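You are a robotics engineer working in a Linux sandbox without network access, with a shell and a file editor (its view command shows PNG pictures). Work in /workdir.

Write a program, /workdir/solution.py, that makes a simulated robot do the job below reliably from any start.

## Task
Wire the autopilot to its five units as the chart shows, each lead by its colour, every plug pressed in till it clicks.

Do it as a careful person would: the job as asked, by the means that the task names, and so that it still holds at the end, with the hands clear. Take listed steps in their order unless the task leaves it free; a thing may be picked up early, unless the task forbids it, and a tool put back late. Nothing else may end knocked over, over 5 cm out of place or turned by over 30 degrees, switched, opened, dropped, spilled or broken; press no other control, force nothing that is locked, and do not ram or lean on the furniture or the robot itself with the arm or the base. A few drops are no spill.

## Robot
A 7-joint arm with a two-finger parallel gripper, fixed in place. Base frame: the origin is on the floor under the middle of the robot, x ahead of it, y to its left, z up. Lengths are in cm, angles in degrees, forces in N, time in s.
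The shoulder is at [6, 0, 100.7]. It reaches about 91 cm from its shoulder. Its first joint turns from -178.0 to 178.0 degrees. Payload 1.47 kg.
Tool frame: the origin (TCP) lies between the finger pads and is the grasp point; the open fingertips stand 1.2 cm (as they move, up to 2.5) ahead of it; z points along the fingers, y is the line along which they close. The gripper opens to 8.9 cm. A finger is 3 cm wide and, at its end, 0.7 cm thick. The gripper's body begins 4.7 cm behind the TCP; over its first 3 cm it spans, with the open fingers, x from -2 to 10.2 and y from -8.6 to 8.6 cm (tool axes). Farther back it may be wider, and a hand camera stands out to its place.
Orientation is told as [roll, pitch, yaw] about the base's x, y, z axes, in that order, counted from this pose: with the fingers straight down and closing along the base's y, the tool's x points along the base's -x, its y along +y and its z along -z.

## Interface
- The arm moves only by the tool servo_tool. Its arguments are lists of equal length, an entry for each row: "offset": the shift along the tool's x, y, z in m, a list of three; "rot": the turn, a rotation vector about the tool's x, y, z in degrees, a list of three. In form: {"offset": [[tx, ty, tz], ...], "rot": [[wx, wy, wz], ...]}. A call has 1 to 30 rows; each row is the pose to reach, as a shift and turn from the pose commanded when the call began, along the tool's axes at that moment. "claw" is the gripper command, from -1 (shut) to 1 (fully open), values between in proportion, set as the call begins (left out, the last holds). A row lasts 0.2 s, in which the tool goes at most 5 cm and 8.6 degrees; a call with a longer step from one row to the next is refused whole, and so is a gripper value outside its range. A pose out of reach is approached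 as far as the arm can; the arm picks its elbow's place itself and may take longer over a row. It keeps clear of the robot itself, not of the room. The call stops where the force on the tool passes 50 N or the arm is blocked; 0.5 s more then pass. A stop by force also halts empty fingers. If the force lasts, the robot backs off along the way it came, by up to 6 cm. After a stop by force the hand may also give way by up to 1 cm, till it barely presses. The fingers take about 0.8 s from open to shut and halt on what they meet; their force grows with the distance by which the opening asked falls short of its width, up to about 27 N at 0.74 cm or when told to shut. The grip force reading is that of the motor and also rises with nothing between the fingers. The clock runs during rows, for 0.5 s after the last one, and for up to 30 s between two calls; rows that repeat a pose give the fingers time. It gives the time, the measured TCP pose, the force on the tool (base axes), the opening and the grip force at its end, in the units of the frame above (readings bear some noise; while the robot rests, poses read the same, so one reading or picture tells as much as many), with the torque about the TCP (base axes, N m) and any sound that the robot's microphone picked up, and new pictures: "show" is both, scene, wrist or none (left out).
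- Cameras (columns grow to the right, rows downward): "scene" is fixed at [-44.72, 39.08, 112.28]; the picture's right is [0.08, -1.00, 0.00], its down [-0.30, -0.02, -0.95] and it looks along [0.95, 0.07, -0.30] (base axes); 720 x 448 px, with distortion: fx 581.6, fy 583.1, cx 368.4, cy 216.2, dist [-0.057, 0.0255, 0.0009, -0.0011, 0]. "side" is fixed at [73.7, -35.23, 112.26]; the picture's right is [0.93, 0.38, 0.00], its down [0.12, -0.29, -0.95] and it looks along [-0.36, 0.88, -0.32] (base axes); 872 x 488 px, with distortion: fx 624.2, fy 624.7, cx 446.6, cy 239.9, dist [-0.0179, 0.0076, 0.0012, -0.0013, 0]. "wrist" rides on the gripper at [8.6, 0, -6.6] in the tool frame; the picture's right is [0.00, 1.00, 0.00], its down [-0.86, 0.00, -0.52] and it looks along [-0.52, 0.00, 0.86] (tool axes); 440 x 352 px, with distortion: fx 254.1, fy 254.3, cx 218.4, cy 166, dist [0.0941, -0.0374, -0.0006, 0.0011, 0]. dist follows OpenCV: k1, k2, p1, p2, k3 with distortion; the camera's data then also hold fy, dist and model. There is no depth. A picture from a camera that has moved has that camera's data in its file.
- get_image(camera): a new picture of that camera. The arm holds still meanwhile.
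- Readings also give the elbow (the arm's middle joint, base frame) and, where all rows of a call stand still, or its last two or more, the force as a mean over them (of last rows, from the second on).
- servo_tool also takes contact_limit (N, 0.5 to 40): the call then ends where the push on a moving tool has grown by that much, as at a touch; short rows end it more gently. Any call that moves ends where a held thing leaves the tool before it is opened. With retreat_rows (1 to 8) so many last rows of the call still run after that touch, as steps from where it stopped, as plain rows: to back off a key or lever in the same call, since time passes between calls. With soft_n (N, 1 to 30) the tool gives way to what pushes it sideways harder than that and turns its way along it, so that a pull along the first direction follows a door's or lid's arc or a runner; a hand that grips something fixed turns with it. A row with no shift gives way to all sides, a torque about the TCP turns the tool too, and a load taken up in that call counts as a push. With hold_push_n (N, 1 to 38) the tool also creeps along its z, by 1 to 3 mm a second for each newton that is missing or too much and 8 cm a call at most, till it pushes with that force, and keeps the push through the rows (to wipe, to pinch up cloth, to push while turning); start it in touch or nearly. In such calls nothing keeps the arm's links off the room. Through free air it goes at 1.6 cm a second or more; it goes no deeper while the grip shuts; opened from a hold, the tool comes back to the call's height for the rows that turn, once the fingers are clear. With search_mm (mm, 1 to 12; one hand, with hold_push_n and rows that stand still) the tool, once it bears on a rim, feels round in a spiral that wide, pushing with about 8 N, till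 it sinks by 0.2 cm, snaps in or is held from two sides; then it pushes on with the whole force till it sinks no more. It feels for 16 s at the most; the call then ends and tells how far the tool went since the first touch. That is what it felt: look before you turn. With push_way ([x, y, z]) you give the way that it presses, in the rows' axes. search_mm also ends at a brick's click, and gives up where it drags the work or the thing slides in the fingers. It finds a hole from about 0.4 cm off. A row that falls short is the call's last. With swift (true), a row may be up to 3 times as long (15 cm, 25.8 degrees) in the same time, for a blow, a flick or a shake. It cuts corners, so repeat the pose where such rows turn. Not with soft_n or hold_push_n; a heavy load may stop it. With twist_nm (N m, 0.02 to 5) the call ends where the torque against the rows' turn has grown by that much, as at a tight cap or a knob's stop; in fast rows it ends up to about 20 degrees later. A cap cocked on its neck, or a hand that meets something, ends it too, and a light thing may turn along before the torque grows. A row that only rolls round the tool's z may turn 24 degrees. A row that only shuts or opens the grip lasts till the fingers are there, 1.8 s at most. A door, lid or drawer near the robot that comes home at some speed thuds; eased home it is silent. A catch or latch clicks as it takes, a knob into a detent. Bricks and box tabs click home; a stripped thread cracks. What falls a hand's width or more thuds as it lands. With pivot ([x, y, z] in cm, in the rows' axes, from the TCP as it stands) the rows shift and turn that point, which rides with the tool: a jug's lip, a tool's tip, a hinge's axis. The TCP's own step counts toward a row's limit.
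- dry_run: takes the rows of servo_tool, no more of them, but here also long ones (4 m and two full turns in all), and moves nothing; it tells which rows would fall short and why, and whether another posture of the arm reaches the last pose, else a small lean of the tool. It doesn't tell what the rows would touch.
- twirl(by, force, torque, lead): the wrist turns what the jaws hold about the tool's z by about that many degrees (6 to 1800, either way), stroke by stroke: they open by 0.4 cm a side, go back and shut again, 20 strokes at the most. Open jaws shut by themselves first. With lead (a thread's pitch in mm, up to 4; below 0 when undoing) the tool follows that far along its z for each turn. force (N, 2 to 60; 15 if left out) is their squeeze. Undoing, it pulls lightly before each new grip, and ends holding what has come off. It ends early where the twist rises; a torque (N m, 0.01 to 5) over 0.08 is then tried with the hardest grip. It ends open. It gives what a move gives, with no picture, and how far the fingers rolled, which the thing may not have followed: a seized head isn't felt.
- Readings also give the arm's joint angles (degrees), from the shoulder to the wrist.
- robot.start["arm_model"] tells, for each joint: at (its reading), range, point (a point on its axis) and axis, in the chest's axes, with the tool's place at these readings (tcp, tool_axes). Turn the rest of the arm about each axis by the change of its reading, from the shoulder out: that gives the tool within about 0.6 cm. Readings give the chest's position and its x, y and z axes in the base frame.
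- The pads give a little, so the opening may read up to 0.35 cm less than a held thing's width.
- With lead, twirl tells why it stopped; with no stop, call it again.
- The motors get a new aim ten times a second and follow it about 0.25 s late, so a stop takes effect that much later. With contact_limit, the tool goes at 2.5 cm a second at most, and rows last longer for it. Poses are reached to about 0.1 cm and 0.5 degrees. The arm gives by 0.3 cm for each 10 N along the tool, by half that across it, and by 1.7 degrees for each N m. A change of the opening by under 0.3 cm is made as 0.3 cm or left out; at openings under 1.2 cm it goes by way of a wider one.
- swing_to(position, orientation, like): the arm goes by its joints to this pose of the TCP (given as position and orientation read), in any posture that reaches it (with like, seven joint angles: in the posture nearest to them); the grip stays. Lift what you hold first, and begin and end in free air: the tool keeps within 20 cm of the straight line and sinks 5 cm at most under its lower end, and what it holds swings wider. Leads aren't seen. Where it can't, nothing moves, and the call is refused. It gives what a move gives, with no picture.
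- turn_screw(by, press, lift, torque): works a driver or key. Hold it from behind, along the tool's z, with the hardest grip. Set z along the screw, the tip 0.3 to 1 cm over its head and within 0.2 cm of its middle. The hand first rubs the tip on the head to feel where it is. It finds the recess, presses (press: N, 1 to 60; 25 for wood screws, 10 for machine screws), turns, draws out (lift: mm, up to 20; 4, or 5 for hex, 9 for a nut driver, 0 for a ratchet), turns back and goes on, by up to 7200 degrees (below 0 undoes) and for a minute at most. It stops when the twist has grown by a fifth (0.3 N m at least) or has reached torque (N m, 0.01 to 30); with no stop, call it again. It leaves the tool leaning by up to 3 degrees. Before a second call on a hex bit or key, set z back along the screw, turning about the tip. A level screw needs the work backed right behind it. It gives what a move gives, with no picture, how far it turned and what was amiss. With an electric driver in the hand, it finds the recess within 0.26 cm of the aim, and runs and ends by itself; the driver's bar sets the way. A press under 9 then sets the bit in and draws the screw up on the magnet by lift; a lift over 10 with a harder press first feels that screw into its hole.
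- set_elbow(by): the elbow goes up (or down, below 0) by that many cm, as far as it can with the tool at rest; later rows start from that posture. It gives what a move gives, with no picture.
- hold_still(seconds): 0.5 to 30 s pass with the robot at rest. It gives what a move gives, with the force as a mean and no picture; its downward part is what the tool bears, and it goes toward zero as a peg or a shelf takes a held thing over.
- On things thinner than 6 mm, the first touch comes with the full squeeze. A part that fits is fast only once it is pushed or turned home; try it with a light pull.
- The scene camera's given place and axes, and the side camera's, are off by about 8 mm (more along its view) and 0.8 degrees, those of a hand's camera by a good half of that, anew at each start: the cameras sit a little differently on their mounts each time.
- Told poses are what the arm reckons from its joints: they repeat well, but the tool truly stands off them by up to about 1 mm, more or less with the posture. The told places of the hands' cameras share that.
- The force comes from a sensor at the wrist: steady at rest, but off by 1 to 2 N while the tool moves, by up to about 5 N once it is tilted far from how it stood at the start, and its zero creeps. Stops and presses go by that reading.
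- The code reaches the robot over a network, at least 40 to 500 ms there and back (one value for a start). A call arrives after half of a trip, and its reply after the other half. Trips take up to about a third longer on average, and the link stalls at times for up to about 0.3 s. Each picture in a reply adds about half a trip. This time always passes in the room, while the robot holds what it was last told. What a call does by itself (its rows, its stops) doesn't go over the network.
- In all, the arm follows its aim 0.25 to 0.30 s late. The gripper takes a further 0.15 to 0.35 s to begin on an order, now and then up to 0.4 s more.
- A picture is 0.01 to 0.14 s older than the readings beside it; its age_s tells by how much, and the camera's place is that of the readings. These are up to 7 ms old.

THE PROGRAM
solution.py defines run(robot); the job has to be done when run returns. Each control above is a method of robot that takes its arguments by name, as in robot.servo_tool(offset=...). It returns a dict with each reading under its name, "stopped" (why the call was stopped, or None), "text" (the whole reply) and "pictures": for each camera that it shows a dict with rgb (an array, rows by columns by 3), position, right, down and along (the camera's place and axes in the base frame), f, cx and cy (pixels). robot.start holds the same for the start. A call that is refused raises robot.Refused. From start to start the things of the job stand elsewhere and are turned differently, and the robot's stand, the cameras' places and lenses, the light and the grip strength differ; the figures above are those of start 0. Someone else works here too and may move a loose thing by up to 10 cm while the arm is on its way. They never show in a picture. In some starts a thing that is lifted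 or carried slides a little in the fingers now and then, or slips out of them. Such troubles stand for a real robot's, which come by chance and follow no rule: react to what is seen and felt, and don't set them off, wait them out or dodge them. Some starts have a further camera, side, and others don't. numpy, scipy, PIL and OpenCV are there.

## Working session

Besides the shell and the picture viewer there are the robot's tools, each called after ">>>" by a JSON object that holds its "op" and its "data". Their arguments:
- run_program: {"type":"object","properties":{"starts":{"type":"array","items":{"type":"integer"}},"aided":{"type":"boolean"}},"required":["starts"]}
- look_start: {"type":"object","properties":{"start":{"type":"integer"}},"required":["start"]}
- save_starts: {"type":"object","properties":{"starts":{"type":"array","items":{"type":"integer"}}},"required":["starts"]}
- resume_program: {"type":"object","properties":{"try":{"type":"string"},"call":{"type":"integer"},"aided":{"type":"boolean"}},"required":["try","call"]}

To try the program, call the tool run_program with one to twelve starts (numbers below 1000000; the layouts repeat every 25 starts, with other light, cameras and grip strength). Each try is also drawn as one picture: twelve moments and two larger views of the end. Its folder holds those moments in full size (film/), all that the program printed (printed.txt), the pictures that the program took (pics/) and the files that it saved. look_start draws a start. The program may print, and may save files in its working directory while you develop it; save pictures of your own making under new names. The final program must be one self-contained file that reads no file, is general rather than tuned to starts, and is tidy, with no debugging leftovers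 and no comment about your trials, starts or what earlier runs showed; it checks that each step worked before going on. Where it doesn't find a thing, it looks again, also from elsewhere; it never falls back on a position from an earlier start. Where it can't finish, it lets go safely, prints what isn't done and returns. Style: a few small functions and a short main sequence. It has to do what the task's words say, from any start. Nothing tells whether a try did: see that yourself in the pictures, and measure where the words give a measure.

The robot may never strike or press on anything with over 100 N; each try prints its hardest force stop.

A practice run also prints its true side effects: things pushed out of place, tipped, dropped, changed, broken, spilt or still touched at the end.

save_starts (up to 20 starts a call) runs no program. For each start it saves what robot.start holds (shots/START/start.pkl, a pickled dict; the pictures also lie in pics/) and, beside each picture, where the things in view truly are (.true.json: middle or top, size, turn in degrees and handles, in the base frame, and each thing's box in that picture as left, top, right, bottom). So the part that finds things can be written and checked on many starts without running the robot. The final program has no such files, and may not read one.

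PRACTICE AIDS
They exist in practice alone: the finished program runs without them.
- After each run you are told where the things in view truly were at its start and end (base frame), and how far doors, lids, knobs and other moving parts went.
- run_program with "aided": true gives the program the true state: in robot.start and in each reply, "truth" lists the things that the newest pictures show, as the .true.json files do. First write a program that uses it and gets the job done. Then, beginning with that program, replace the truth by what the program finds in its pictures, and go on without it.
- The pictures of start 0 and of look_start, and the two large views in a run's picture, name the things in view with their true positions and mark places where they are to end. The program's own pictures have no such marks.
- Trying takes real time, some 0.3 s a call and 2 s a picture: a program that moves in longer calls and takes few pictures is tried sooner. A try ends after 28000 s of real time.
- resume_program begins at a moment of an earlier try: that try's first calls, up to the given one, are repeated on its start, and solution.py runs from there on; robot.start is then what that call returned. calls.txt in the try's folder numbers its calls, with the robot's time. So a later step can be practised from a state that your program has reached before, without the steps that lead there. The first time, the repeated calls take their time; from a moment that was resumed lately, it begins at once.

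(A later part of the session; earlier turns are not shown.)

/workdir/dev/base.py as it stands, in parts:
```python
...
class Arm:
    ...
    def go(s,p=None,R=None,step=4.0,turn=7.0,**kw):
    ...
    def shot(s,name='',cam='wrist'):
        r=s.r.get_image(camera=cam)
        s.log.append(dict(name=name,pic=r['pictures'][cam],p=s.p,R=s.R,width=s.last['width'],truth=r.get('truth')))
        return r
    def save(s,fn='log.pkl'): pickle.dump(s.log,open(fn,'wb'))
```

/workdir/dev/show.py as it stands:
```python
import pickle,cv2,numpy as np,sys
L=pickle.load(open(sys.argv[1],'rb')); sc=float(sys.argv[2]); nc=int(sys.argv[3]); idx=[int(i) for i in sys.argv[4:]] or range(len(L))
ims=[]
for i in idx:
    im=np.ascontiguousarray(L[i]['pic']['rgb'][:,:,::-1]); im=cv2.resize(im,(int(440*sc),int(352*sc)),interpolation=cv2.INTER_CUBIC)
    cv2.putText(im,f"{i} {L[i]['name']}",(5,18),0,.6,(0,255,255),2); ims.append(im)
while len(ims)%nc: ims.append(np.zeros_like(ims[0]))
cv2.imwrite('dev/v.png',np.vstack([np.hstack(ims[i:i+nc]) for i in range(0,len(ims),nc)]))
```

View /workdir/dev/v.png

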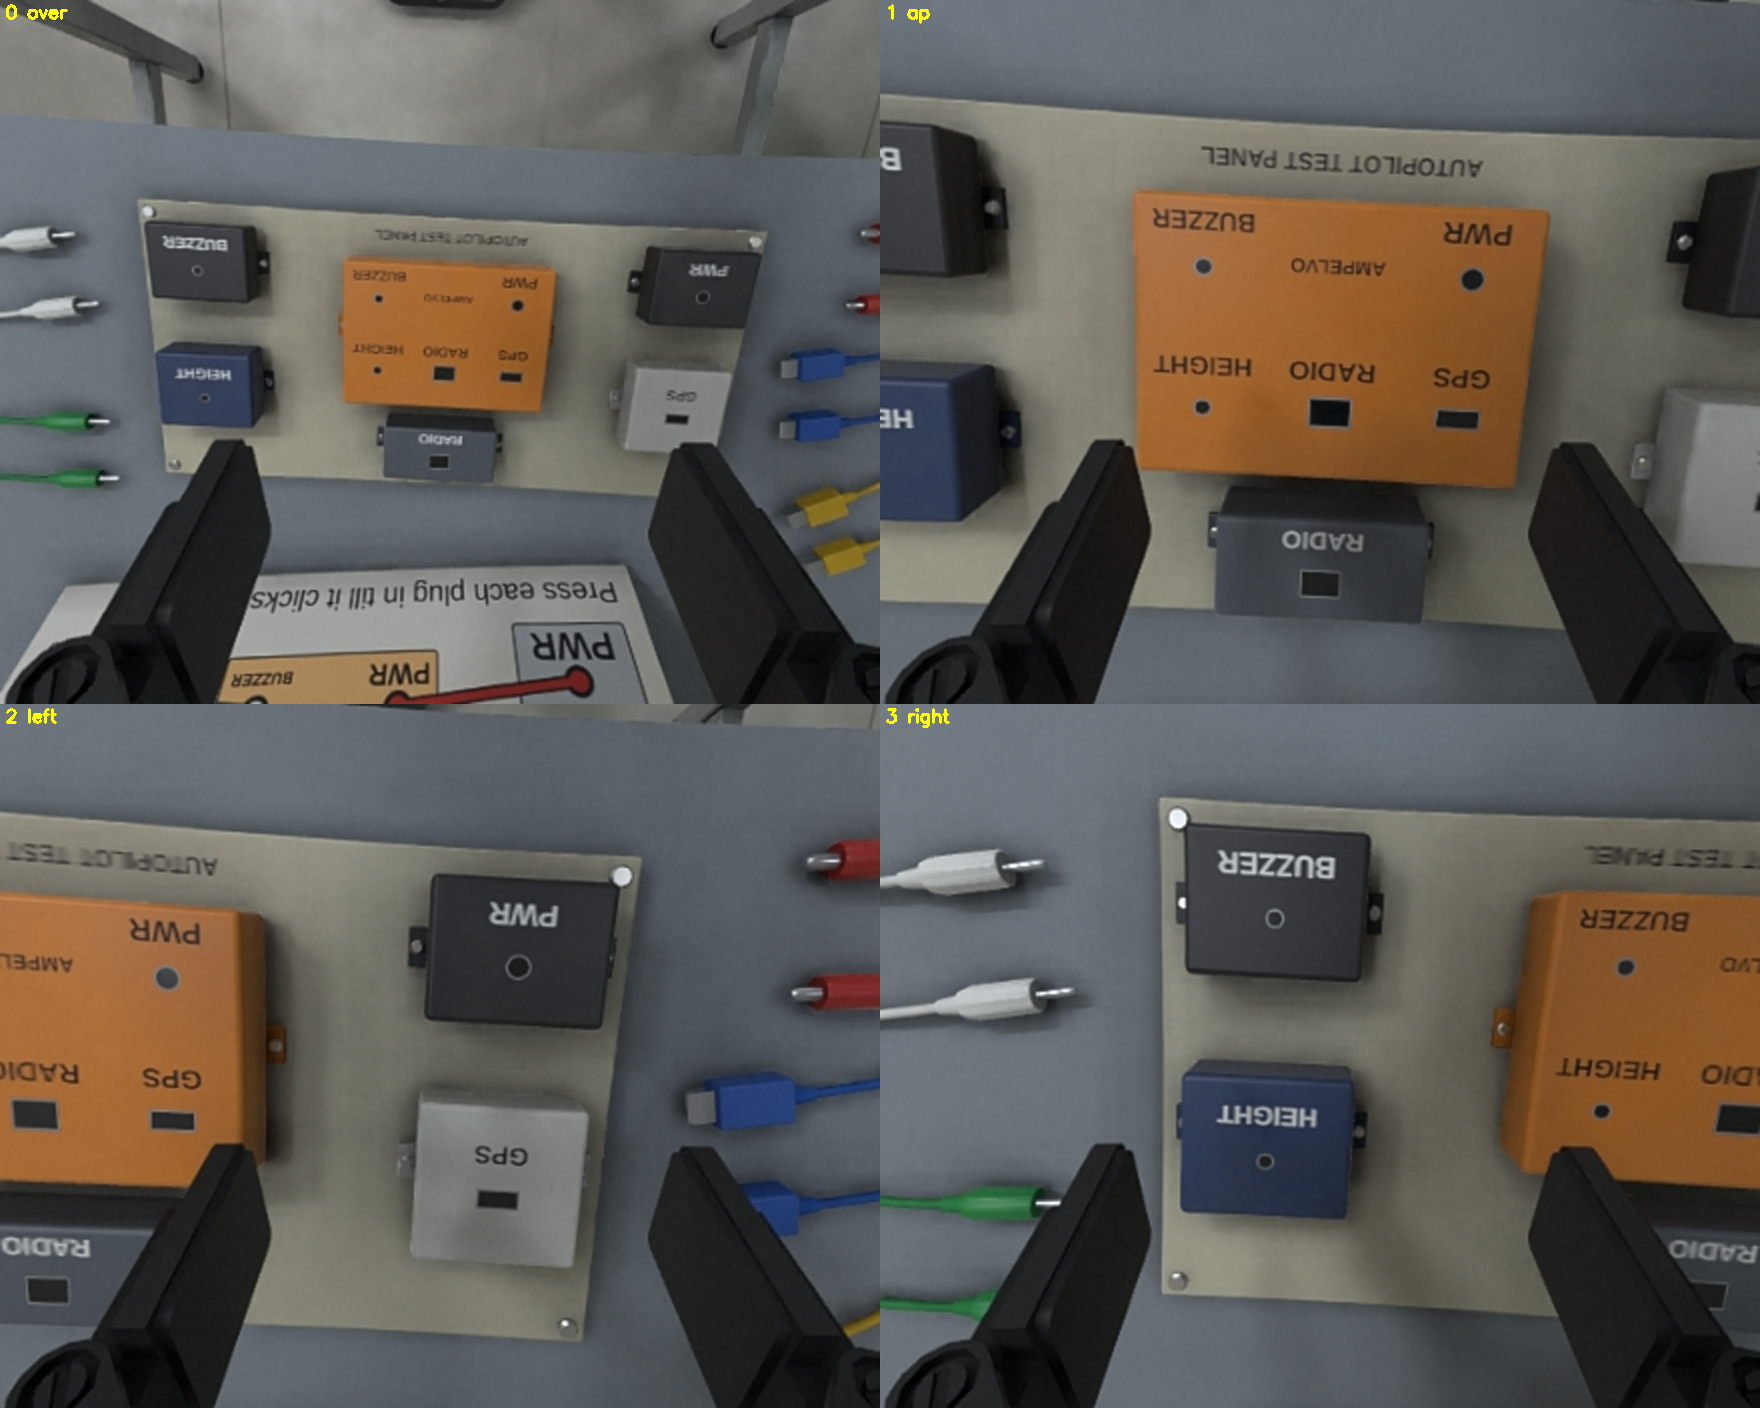

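```bash
cd /workdir; python3 dev/show.py runs/003_start0/log.pkl 2 2 4 6; python3 - <<'E'
import pickle
L=pickle.load(open('runs/003_start0/log.pkl','rb'))
print(L[4]['truth'])
E
```

```text
[{'name': 'red lead', 'centre': [13.0, 65.5, 73.3], 'corners': [[8.2, 67.0, 73.2], [16.4, 59.9, 73.6], [19.2, 63.2, 73.6], [10.4, 69.6, 73.2]], 'top_z': 73.6}, {'name': 'red plug', 'centre': [18.3, 58.3, 73.6], 'size': [1.2, 1.2, 3.6], 'yaw': -130.0, 'tilt': 90, 'foot_top_z': [73.0, 74.2]}, {'name': 'red plug', 'centre': [21.1, 61.6, 73.6], 'size': [1.2, 1.2, 3.6], 'yaw': -130.0, 'tilt': 90, 'foot_top_z': [73.0, 74.2]}, {'name': 'blue lead', 'centre': [20.2, 69.3, 73.3], 'corners': [[15.4, 70.6, 73.2], [24.1, 63.9, 73.6], [26.6, 67.6, 73.6], [17.5, 73.3, 73.2]], 'top_z': 73.6}, {'name': 'blue plug', 'centre': [26.1, 62.6, 73.6], 'size': [1.7, 1.2, 3.5], 'yaw': -124.0, 'tilt': 90, 'foot_top_z': [73.0, 74.2]}, {'name': 'blue plug', 'centre': [28.6, 66.2, 73.6], 'size': [1.7, 1.2, 3.5], 'yaw': -124.0, 'tilt': 90, 'foot_top_z': [73.0, 74.2]}, {'name': 'yellow lead', 'centre': [23.9, 76.6, 73.3], 'corners': [[19.3, 76.2, 73.2], [29.3, 72.7, 73.6], [30.5, 76.9, 73.6], [19.7, 79.4, 73.2]], 'top_z': 73.6}, {'name': 'yellow plug', 'centre': [31.8, 72.0, 73.6], 'size': [1.7, 1.2, 3.9], 'yaw': -106.0, 'tilt': 90, 'foot_top_z': [73.0, 74.2]}, {'name': 'yellow plug', 'centre': [33.0, 76.2, 73.6], 'size': [1.7, 1.2, 3.9], 'yaw': -106.0, 'tilt': 90, 'foot_top_z': [73.0, 74.2]}, {'name': 'green lead', 'centre': [73.1, 28.7, 73.3], 'corners': [[67.1, 31.3, 73.6], [75.6, 24.2, 73.2], [77.5, 26.6, 73.2], [70.0, 34.5, 73.6]], 'top_z': 73.6}, {'name': 'green plug', 'centre': [65.1, 33.1, 73.6], 'size': [1.2, 1.2, 4.0], 'yaw': 47.0, 'tilt': 90, 'foot_top_z': [73.0, 74.2]}, {'name': 'green plug', 'centre':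 [68.0, 36.4, 73.6], 'size': [1.2, 1.2, 4.0], 'yaw': 47.0, 'tilt': 90, 'foot_top_z': [73.0, 74.2]}, {'name': 'white lead', 'centre': [65.2, 20.8, 73.3], 'corners': [[58.9, 22.5, 73.6], [68.3, 16.7, 73.2], [69.8, 19.3, 73.2], [61.3, 26.1, 73.6]], 'top_z': 73.6}, {'name': 'white plug', 'centre': [56.6, 24.0, 73.6], 'size': [1.2, 1.2, 4.0], 'yaw': 56.0, 'tilt': 90, 'foot_top_z': [73.0, 74.2]}, {'name': 'white plug', 'centre': [59.1, 27.7, 73.6], 'size': [1.2, 1.2, 4.0], 'yaw': 56.0, 'tilt': 90, 'foot_top_z': [73.0, 74.2]}, {'name': 'wiring chart', 'centre': [64.9, 59.4, 87.5], 'size': [42.0, 13.6, 29.0], 'yaw': -40.0, 'tilt': 0, 'foot_top_z': [73.0, 102.0]}]
```

View /workdir/dev/v.png

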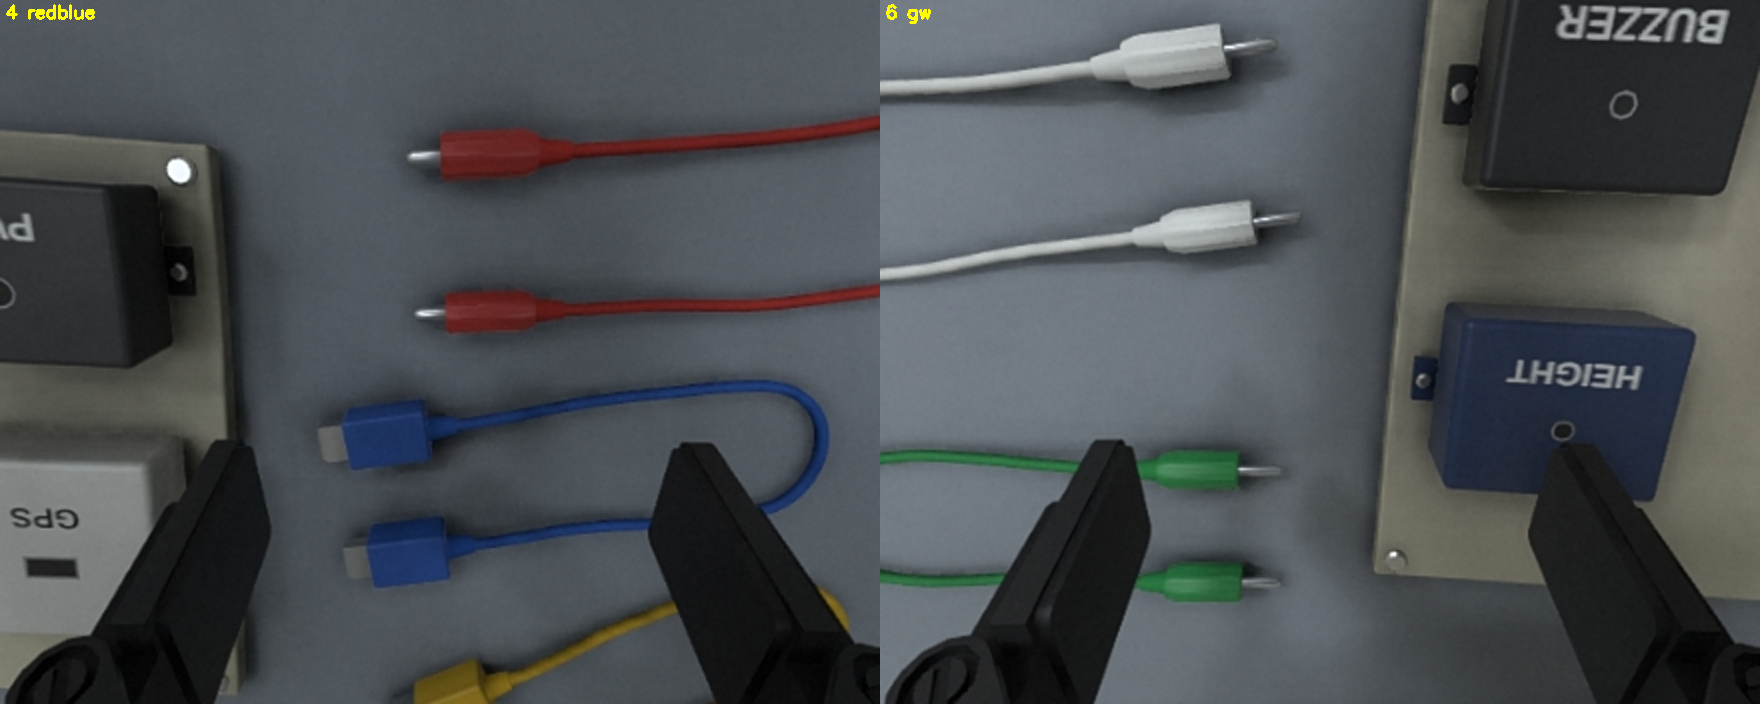

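View /workdir/runs/003_start0/film.png

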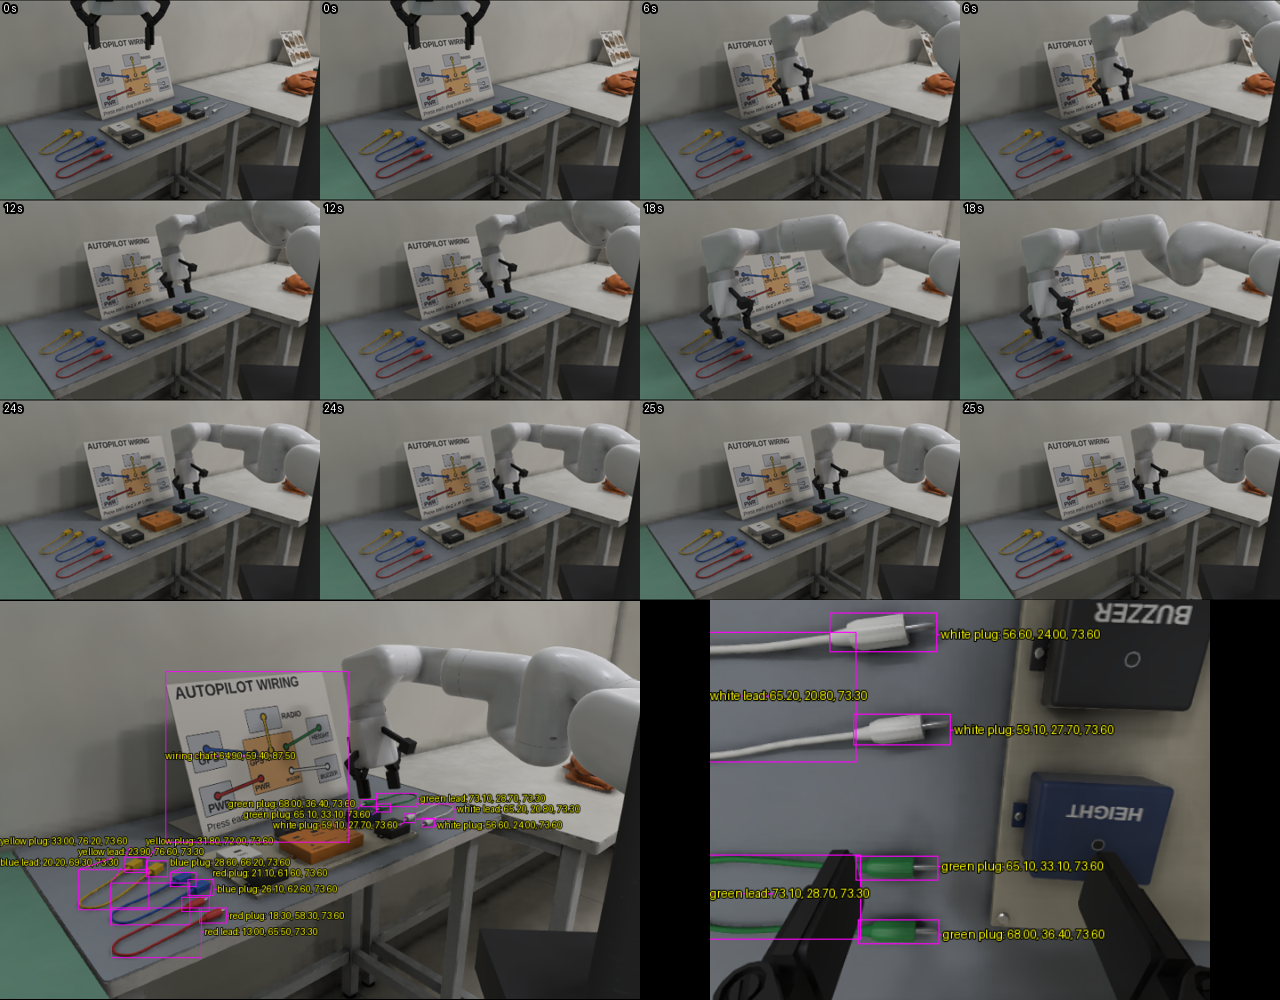

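```bash
cd /workdir; cat > dev/e2.py <<'E'
def run(robot):
    a=Arm(robot)
    c=robot.start['pictures']['side']
    al=c['along']; hd=np.degrees(np.arctan2(al[1],al[0]))
    t=c['position']+al*27
    a.go([40,20,108]); 
    def face(k):
        # tool z along picture's down; k=0: tool x to the left, k=1: tool y to the right
        z=c['down']; x=-c['right'] if k==0 else -c['along']
        return Rot.from_matrix(np.array([x,np.cross(z,x),z]).T).as_matrix()
    for k in (0,1):
        for claw in (1,-0.3,-0.72):
            r=a.go(t+c['down']*5,face(k),claw=claw); r=a.go(); print(r['text']); a.shot(f'{k} {r["width"]}','side')
            if k==0: a.shot(f'w {r["width"]}')
    a.save()
E
cat dev/base.py dev/e2.py > solution.py
```

```text
(no output)
```

>>> {"op": "run_program", "data": {"starts": [0]}}

```text
start 0: the program ran to its end; ended at 29 s after 22 calls; force stops 0; side effects: none; picture: runs/004_start0/film.png
truly, at the start (base frame, cm): red lead middle [13.0, 65.5, 73.3]; red plug middle [18.3, 58.3, 73.6], turned -130.0 degrees; red plug middle [21.1, 61.6, 73.6], turned -130.0 degrees; blue lead middle [20.2, 69.3, 73.3]; blue plug middle [26.1, 62.6, 73.6], turned -124.0 degrees; blue plug middle [28.6, 66.2, 73.6], turned -124.0 degrees; yellow lead middle [23.9, 76.6, 73.3]; yellow plug middle [31.8, 72.0, 73.6], turned -106.0 degrees; yellow plug middle [33.0, 76.2, 73.6], turned -106.0 degrees; green lead middle [73.1, 28.7, 73.3]; green plug middle [65.1, 33.1, 73.6], turned 47.0 degrees; green plug middle [68.0, 36.4, 73.6], turned 47.0 degrees; white lead middle [65.2, 20.8, 73.3]; white plug middle [56.6, 24.0, 73.6], turned 56.0 degrees; white plug middle [59.1, 27.7, 73.6], turned 56.0 degrees
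truly, at the end (base frame, cm): red lead middle [13.0, 65.5, 73.3]; red plug middle [18.3, 58.3, 73.6], turned -130.0 degrees; red plug middle [21.1, 61.6, 73.6], turned -130.0 degrees; blue lead middle [20.2, 69.3, 73.3]; blue plug middle [26.1, 62.6, 73.6], turned -124.0 degrees; blue plug middle [28.6, 66.2, 73.6], turned -124.0 degrees; yellow lead middle [23.9, 76.6, 73.3]; yellow plug middle [31.8, 72.0, 73.6], turned -106.0 degrees; yellow plug middle [33.0, 76.2, 73.6], turned -106.0 degrees; green lead middle [73.1, 28.7, 73.3]; green plug middle [65.1, 33.1, 73.6], turned 47.0 degrees; green plug middle [68.0, 36.4, 73.6], turned 47.0 degrees; white lead middle [65.2, 20.8, 73.3]; white plug middle [56.6, 24.0, 73.6], turned 56.0 degrees; white plug middle [59.1, 27.7, 73.6], turned 56.0 degrees
width: 8.87
finger_force: 0.0
joint angles: [116.7, -56.1, -88.0, 89.8, -74.6, 93.2, -175.5]
elbow: [21.6, -19.3, 117.22]
joints allow a turn about the tool's z of: [360.0, 0.0]
chest position: [-0.0, 0.0, 100.7]
chest axes: [[1.0, 0.0, 0.0], [0.0, 1.0, 0.0], [0.0, 0.0, 1.0]]
clock: 13.3
position: [64.63, -13.02, 99.01]
orientation: [-18.5, 0.2, 21.9]
wrist_force: [0.1, -0.3, 0.2]
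mean force: [-0.05, -0.29, 0.0]
moment: [0.04, 0.01, -0.01]
width: 3.13
finger_force: 0.0
joint angles: [117.4, -56.0, -88.4, 89.0, -74.4, 93.8, -175.4]
elbow: [21.81, -19.12, 117.18]
joints allow a turn about the tool's z of: [360.0, 0.0]
chest position: [-0.0, 0.0, 100.7]
chest axes: [[1.0, 0.0, 0.0], [0.0, 1.0, 0.0], [0.0, 0.0, 1.0]]
clock: 17.2
position: [64.63, -13.0, 98.95]
orientation: [-18.6, -0.2, 22.4]
wrist_force: [0.3, 0.0, 0.3]
mean force: [0.1, -0.04, 0.12]
moment: [0.02, 0.04, -0.03]
width: 1.24
finger_force: 0.1
joint angles: [116.7, -57.3, -87.0, 89.9, -75.8, 94.1, -175.3]
elbow: [21.68, -19.5, 116.8]
joints allow a turn about the tool's z of: [360.0, 0.0]
chest position: [-0.0, 0.0, 100.7]
chest axes: [[1.0, 0.0, 0.0], [0.0, 1.0, 0.0], [0.0, 0.0, 1.0]]
clock: 21.3
position: [64.68, -13.0, 98.94]
orientation: [-18.3, 0.4, 23.4]
wrist_force: [0.1, 0.0, 0.2]
mean force: [-0.01, -0.14, 0.13]
moment: [0.01, 0.01, -0.02]
width: 8.87
finger_force: 0.0
joint angles: [118.7, -67.7, -77.9, 88.9, -86.0, 104.1, -175.3]
elbow: [23.3, -20.89, 112.79]
joints allow a turn about the tool's z of: [350.0, 0.0]
chest position: [-0.0, 0.0, 100.7]
chest axes: [[1.0, 0.0, 0.0], [0.0, 1.0, 0.0], [0.0, 0.0, 1.0]]
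clock: 24.6
position: [64.68, -13.0, 98.94]
orientation: [-18.3, 0.4, 23.4]
wrist_force: [0.0, -0.2, 0.2]
mean force: [0.02, -0.18, 0.13]
moment: [0.02, 0.01, -0.01]
width: 3.13
finger_force: 0.0
joint angles: [118.7, -67.7, -77.9, 88.9, -86.0, 104.1, -175.3]
elbow: [23.3, -20.89, 112.79]
joints allow a turn about the tool's z of: [350.0, 0.0]
chest position: [-0.0, 0.0, 100.7]
chest axes: [[1.0, 0.0, 0.0], [0.0, 1.0, 0.0], [0.0, 0.0, 1.0]]
clock: 27.9
position: [64.68, -13.0, 98.94]
orientation: [-18.3, 0.4, 23.4]
wrist_force: [0.1, 0.1, 0.1]
mean force: [0.03, -0.15, 0.14]
moment: [-0.02, 0.01, -0.02]
width: 1.24
finger_force: 0.1
joint angles: [118.7, -67.7, -77.9, 88.9, -86.0, 104.1, -175.3]
elbow: [23.3, -20.89, 112.79]
joints allow a turn about the tool's z of: [350.0, 0.0]
chest position: [-0.0, 0.0, 100.7]
chest axes: [[1.0, 0.0, 0.0], [0.0, 1.0, 0.0], [0.0, 0.0, 1.0]]
```

```bash
cd /workdir; cat > dev/cam.py <<'E'
import numpy as np,cv2
def proj(pic,P):
    R=np.array([pic['right'],pic['down'],pic['along']]); q=(np.asarray(P,float)-pic['position'])@R.T
    x,y=q[...,0]/q[...,2],q[...,1]/q[...,2]; k1,k2,p1,p2,k3=pic['dist']; r=x*x+y*y; k=1+k1*r+k2*r*r
    return np.stack([pic['f']*(x*k+2*p1*x*y+p2*(r+2*x*x))+pic['cx'],pic['fy']*(y*k+p1*(r+2*y*y)+2*p2*x*y)+pic['cy']],-1)
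def ortho(pic,o,a,b,ra,rb,s):
    A,B=np.meshgrid(np.arange(ra[0],ra[1],1/s),np.arange(rb[0],rb[1],1/s))
    uv=proj(pic,o+A[...,None]*a+B[...,None]*b).astype(np.float32)
    return cv2.remap(np.ascontiguousarray(pic['rgb'][:,:,::-1]),uv[...,0],uv[...,1],cv2.INTER_CUBIC)
def grid(im,ra,rb,s,st=1):
    g=im.copy()
    for x in range(int(np.ceil(ra[0])),int(ra[1])+1):
        if x%st==0: cv2.line(g,(int((x-ra[0])*s),0),(int((x-ra[0])*s),im.shape[0]),(0,255,255) if x else (0,0,255),1); cv2.putText(im,str(x),(int((x-ra[0])*s)+2,12),0,.4,(255,0,0),1)
    for y in range(int(np.ceil(rb[0])),int(rb[1])+1):
        if y%st==0: cv2.line(g,(0,int((y-rb[0])*s)),(im.shape[1],int((y-rb[0])*s)),(0,255,255) if y else (0,0,255),1); cv2.putText(im,str(y),(2,int((y-rb[0])*s)-2),0,.4,(255,0,0),1)
    return cv2.addWeighted(im,.75,g,.25,0)
E
python3 - <<'E'
import sys;sys.path.insert(0,'dev')
from cam import *
import pickle
L=pickle.load(open('runs/004_start0/log.pkl','rb'))
ims=[]
for i in (0,4):
    l=L[i];ra=(-6,14);rb=(-17,4);s=40
    im=ortho(l['pic'],l['p'],l['R'][:,0],l['R'][:,2],ra,rb,s)
    im=(255*(im/255.)**.6).astype(np.uint8)
    ims.append(grid(im,ra,rb,s))
cv2.imwrite('dev/v.png',np.hstack(ims))
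E
```

```text
(no output)
```

View /workdir/dev/v.png

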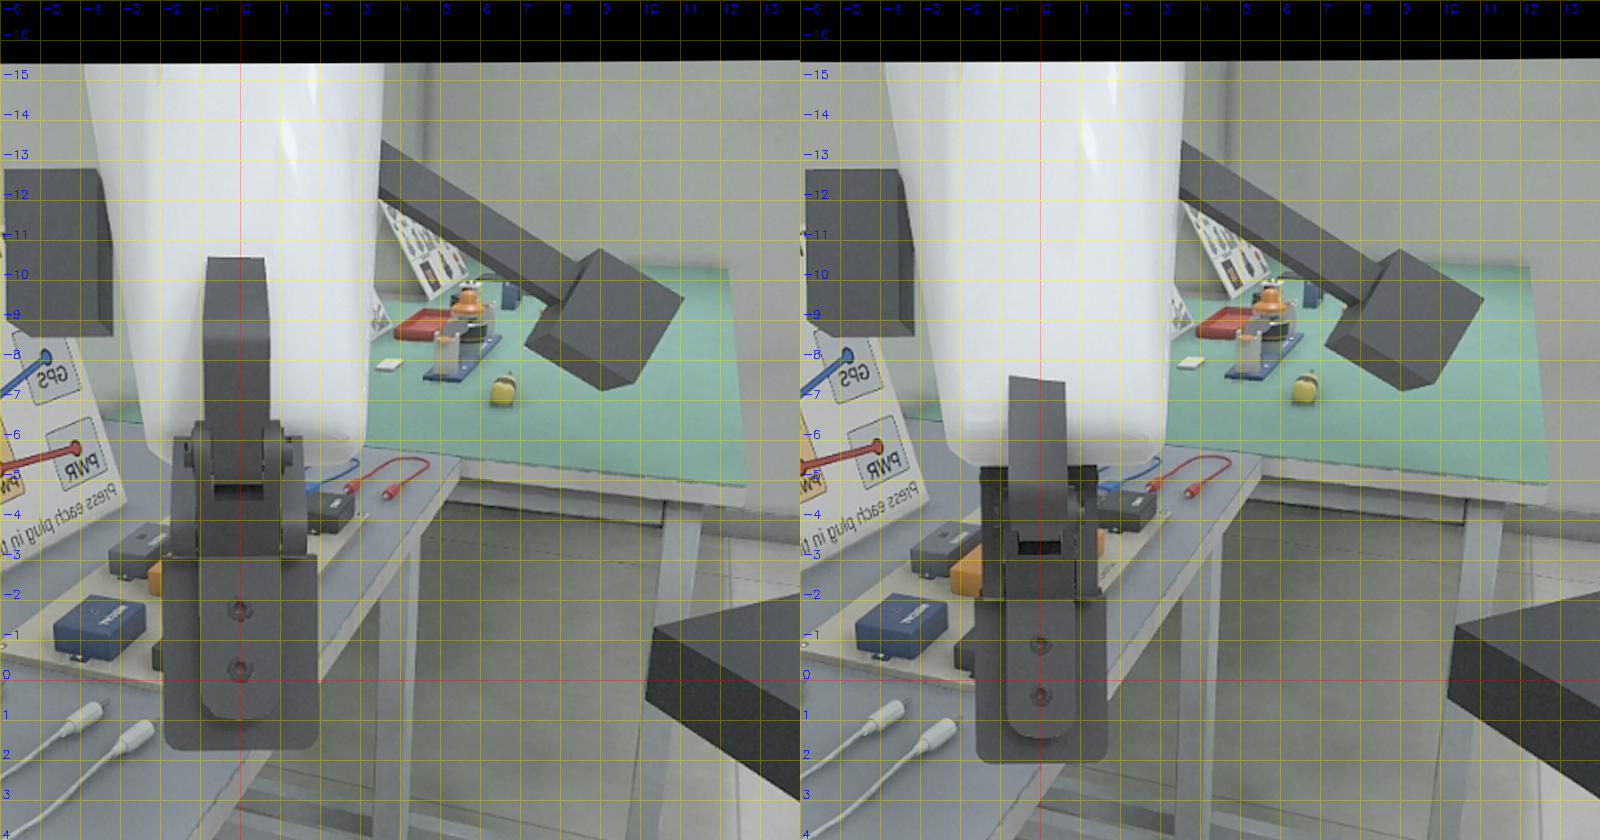

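```bash
cd /workdir; cat > dev/base.py <<'E'
import numpy as np, cv2, pickle
from scipy.spatial.transform import Rotation as Rot
R0=np.diag([-1.,1,-1]); UP=np.array([0,0,1.]); SH=np.array([6,0,100.7])
def pose_of(r):
    return np.array(r['position'],float), Rot.from_euler('xyz',r['orientation'],degrees=True).as_matrix()@R0
def Rz(a): return Rot.from_euler('z',a,degrees=True).as_matrix()
def Ry(a): return Rot.from_euler('y',a,degrees=True).as_matrix()
def Rx(a): return Rot.from_euler('x',a,degrees=True).as_matrix()
def hv(a): return np.array([np.cos(np.radians(a)),np.sin(np.radians(a)),0])
def unit(v): return v/np.linalg.norm(v)
def bearing(p): return np.degrees(np.arctan2(p[1]-SH[1],p[0]-SH[0]))
def tool(h,tilt=0):
    return Rz(h-180)@R0@Ry(tilt)
def split(p,R):
    z=R[:,2]; ax=np.cross(-UP,z); s=np.linalg.norm(ax)
    sw=ax/max(s,1e-9)*np.arctan2(s,-z[2])
    x=Rot.from_rotvec(-sw).apply(R[:,0].copy()); b=bearing(p-24.7*z)
    return sw,b+(np.degrees(np.arctan2(x[1],x[0]))-b+180)%360-180
def join(sw,h): return Rot.from_rotvec(sw).as_matrix()@tool(h)
def brief(r):
    return ' | '.join(l for l in r['text'].split('\n') if not l.startswith(('chest','elbow','joints allow','moment')))
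class Arm:
    def __init__(s,robot):
        s.r=robot; s.last=robot.start; s.p,s.R=pose_of(s.last); s.log=[]
    def call(s,poses,**kw):
        r=s.r.servo_tool(offset=[(s.R.T@(p-s.p)/100).tolist() for p,R in poses],rot=[Rot.from_matrix(s.R.T@R).as_rotvec(degrees=True).tolist() for p,R in poses],**kw)
        s.last=r; s.p,s.R=pose_of(r); return r
    def go(s,p=None,R=None,step=4.0,turn=6.5,**kw):
        p=s.p if p is None else np.array(p,float); R=s.R if R is None else R
        (w0,h0),(w1,h1)=split(s.p,s.R),split(p,R)
        n=max(1,int(np.ceil(max(np.linalg.norm(p-s.p)/step,np.hypot(np.degrees(np.linalg.norm(w1-w0)),h1-h0)/turn))))
        P=[(s.p+(p-s.p)*f,join(w0+(w1-w0)*f,h0+(h1-h0)*f)) for f in np.arange(1,n+1)/n]
        for i in range(0,n,20):
            r=s.call(P[i:i+20],**kw)
            if r['stopped'] or 'out of reach' in r['text']: print('!!',brief(r)); break
        return r
    def swing(s,p,R,like):
        r=s.r.swing_to(position=list(map(float,p)),orientation=Rot.from_matrix(R@R0).as_euler('xyz',degrees=True).tolist(),like=like)
        s.last=r; s.p,s.R=pose_of(r); return r
    def shot(s,name='',cam='wrist'):
        r=s.r.get_image(camera=cam)
        s.log.append(dict(name=name,pic=r['pictures'][cam],p=s.p,R=s.R,width=s.last['width'],q=s.last['joint angles'],truth=r.get('truth')))
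        return r
    def view(s,t,d,h,tilt,name,roll=0):
        R=tool(h,tilt)@Rx(roll); cam=t-R@np.array([-.517,0,.856])*d
        r=s.go(cam-R@np.array([8.6,0,-6.6]),R); print(name,brief(r)); return s.shot(name)
    def save(s,fn='log.pkl'): pickle.dump(s.log,open(fn,'wb'))
E
cat > dev/e3.py <<'E'
def hit(pic,uv,z):
    K=np.array([[pic['f'],0,pic['cx']],[0,pic['fy'],pic['cy']],[0,0,1]])
    n=cv2.undistortPoints(np.array(uv,float).reshape(-1,1,2),K,pic['dist']).reshape(-1,2)
    d=n[:,:1]*pic['right']+n[:,1:]*pic['down']+pic['along']
    return pic['position']+d*((z-pic['position'][2])/d[:,2])[:,None]
def orange(pic):
    h=cv2.cvtColor(pic['rgb'],cv2.COLOR_RGB2HSV); m=(h[...,0]>7)&(h[...,0]<19)&(h[...,1]>150)&(h[...,2]>70)
    n,lab,st,ce=cv2.connectedComponentsWithStats(m.astype(np.uint8)); i=1+np.argmax(st[1:,4])
    ys,xs=np.nonzero(lab==i); return hit(pic,np.c_[xs,ys],75.5)
def run(robot):
    a=Arm(robot)
    b=45
    r=a.swing(SH+hv(b)*48+UP*2,tool(b,20),[b,-10,0,110,0,60,0]); print(brief(r))
    pic=a.shot('first')['pictures']['wrist']
    P=orange(pic); (cx,cy),(w,h),an=cv2.minAreaRect(P[:,:2].astype(np.float32)); C=np.array([cx,cy,75.5])
    u=min([an+90*k for k in range(-4,4)],key=lambda x:abs(x-bearing(C))); print(C,u,w,h)
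    U=hv(u);V=hv(u+90)
    a.view(C-U*3,30,u,15,'over')
    a.view(C,17,u,25,'ap')
    a.view(C+V*11,17,u+60,10,'l60',roll=-10)
    a.view(C+V*11,17,u,30,'l')
    a.view(C+V*25-U*1,22,u+15,25,'leads l')
    a.view(C+V*5,20,u+110,0,'l110')
    a.view(C,17,u,45,'ap45')
    a.view(C-V*11,17,u,30,'r')
    a.view(C-V*25-U*1,22,u-15,25,'leads r')
    a.view(C-V*8,17,u-70,10,'r70',roll=10)
    a.save()
E
cat dev/base.py dev/e3.py > solution.py
```

```text
(no output)
```

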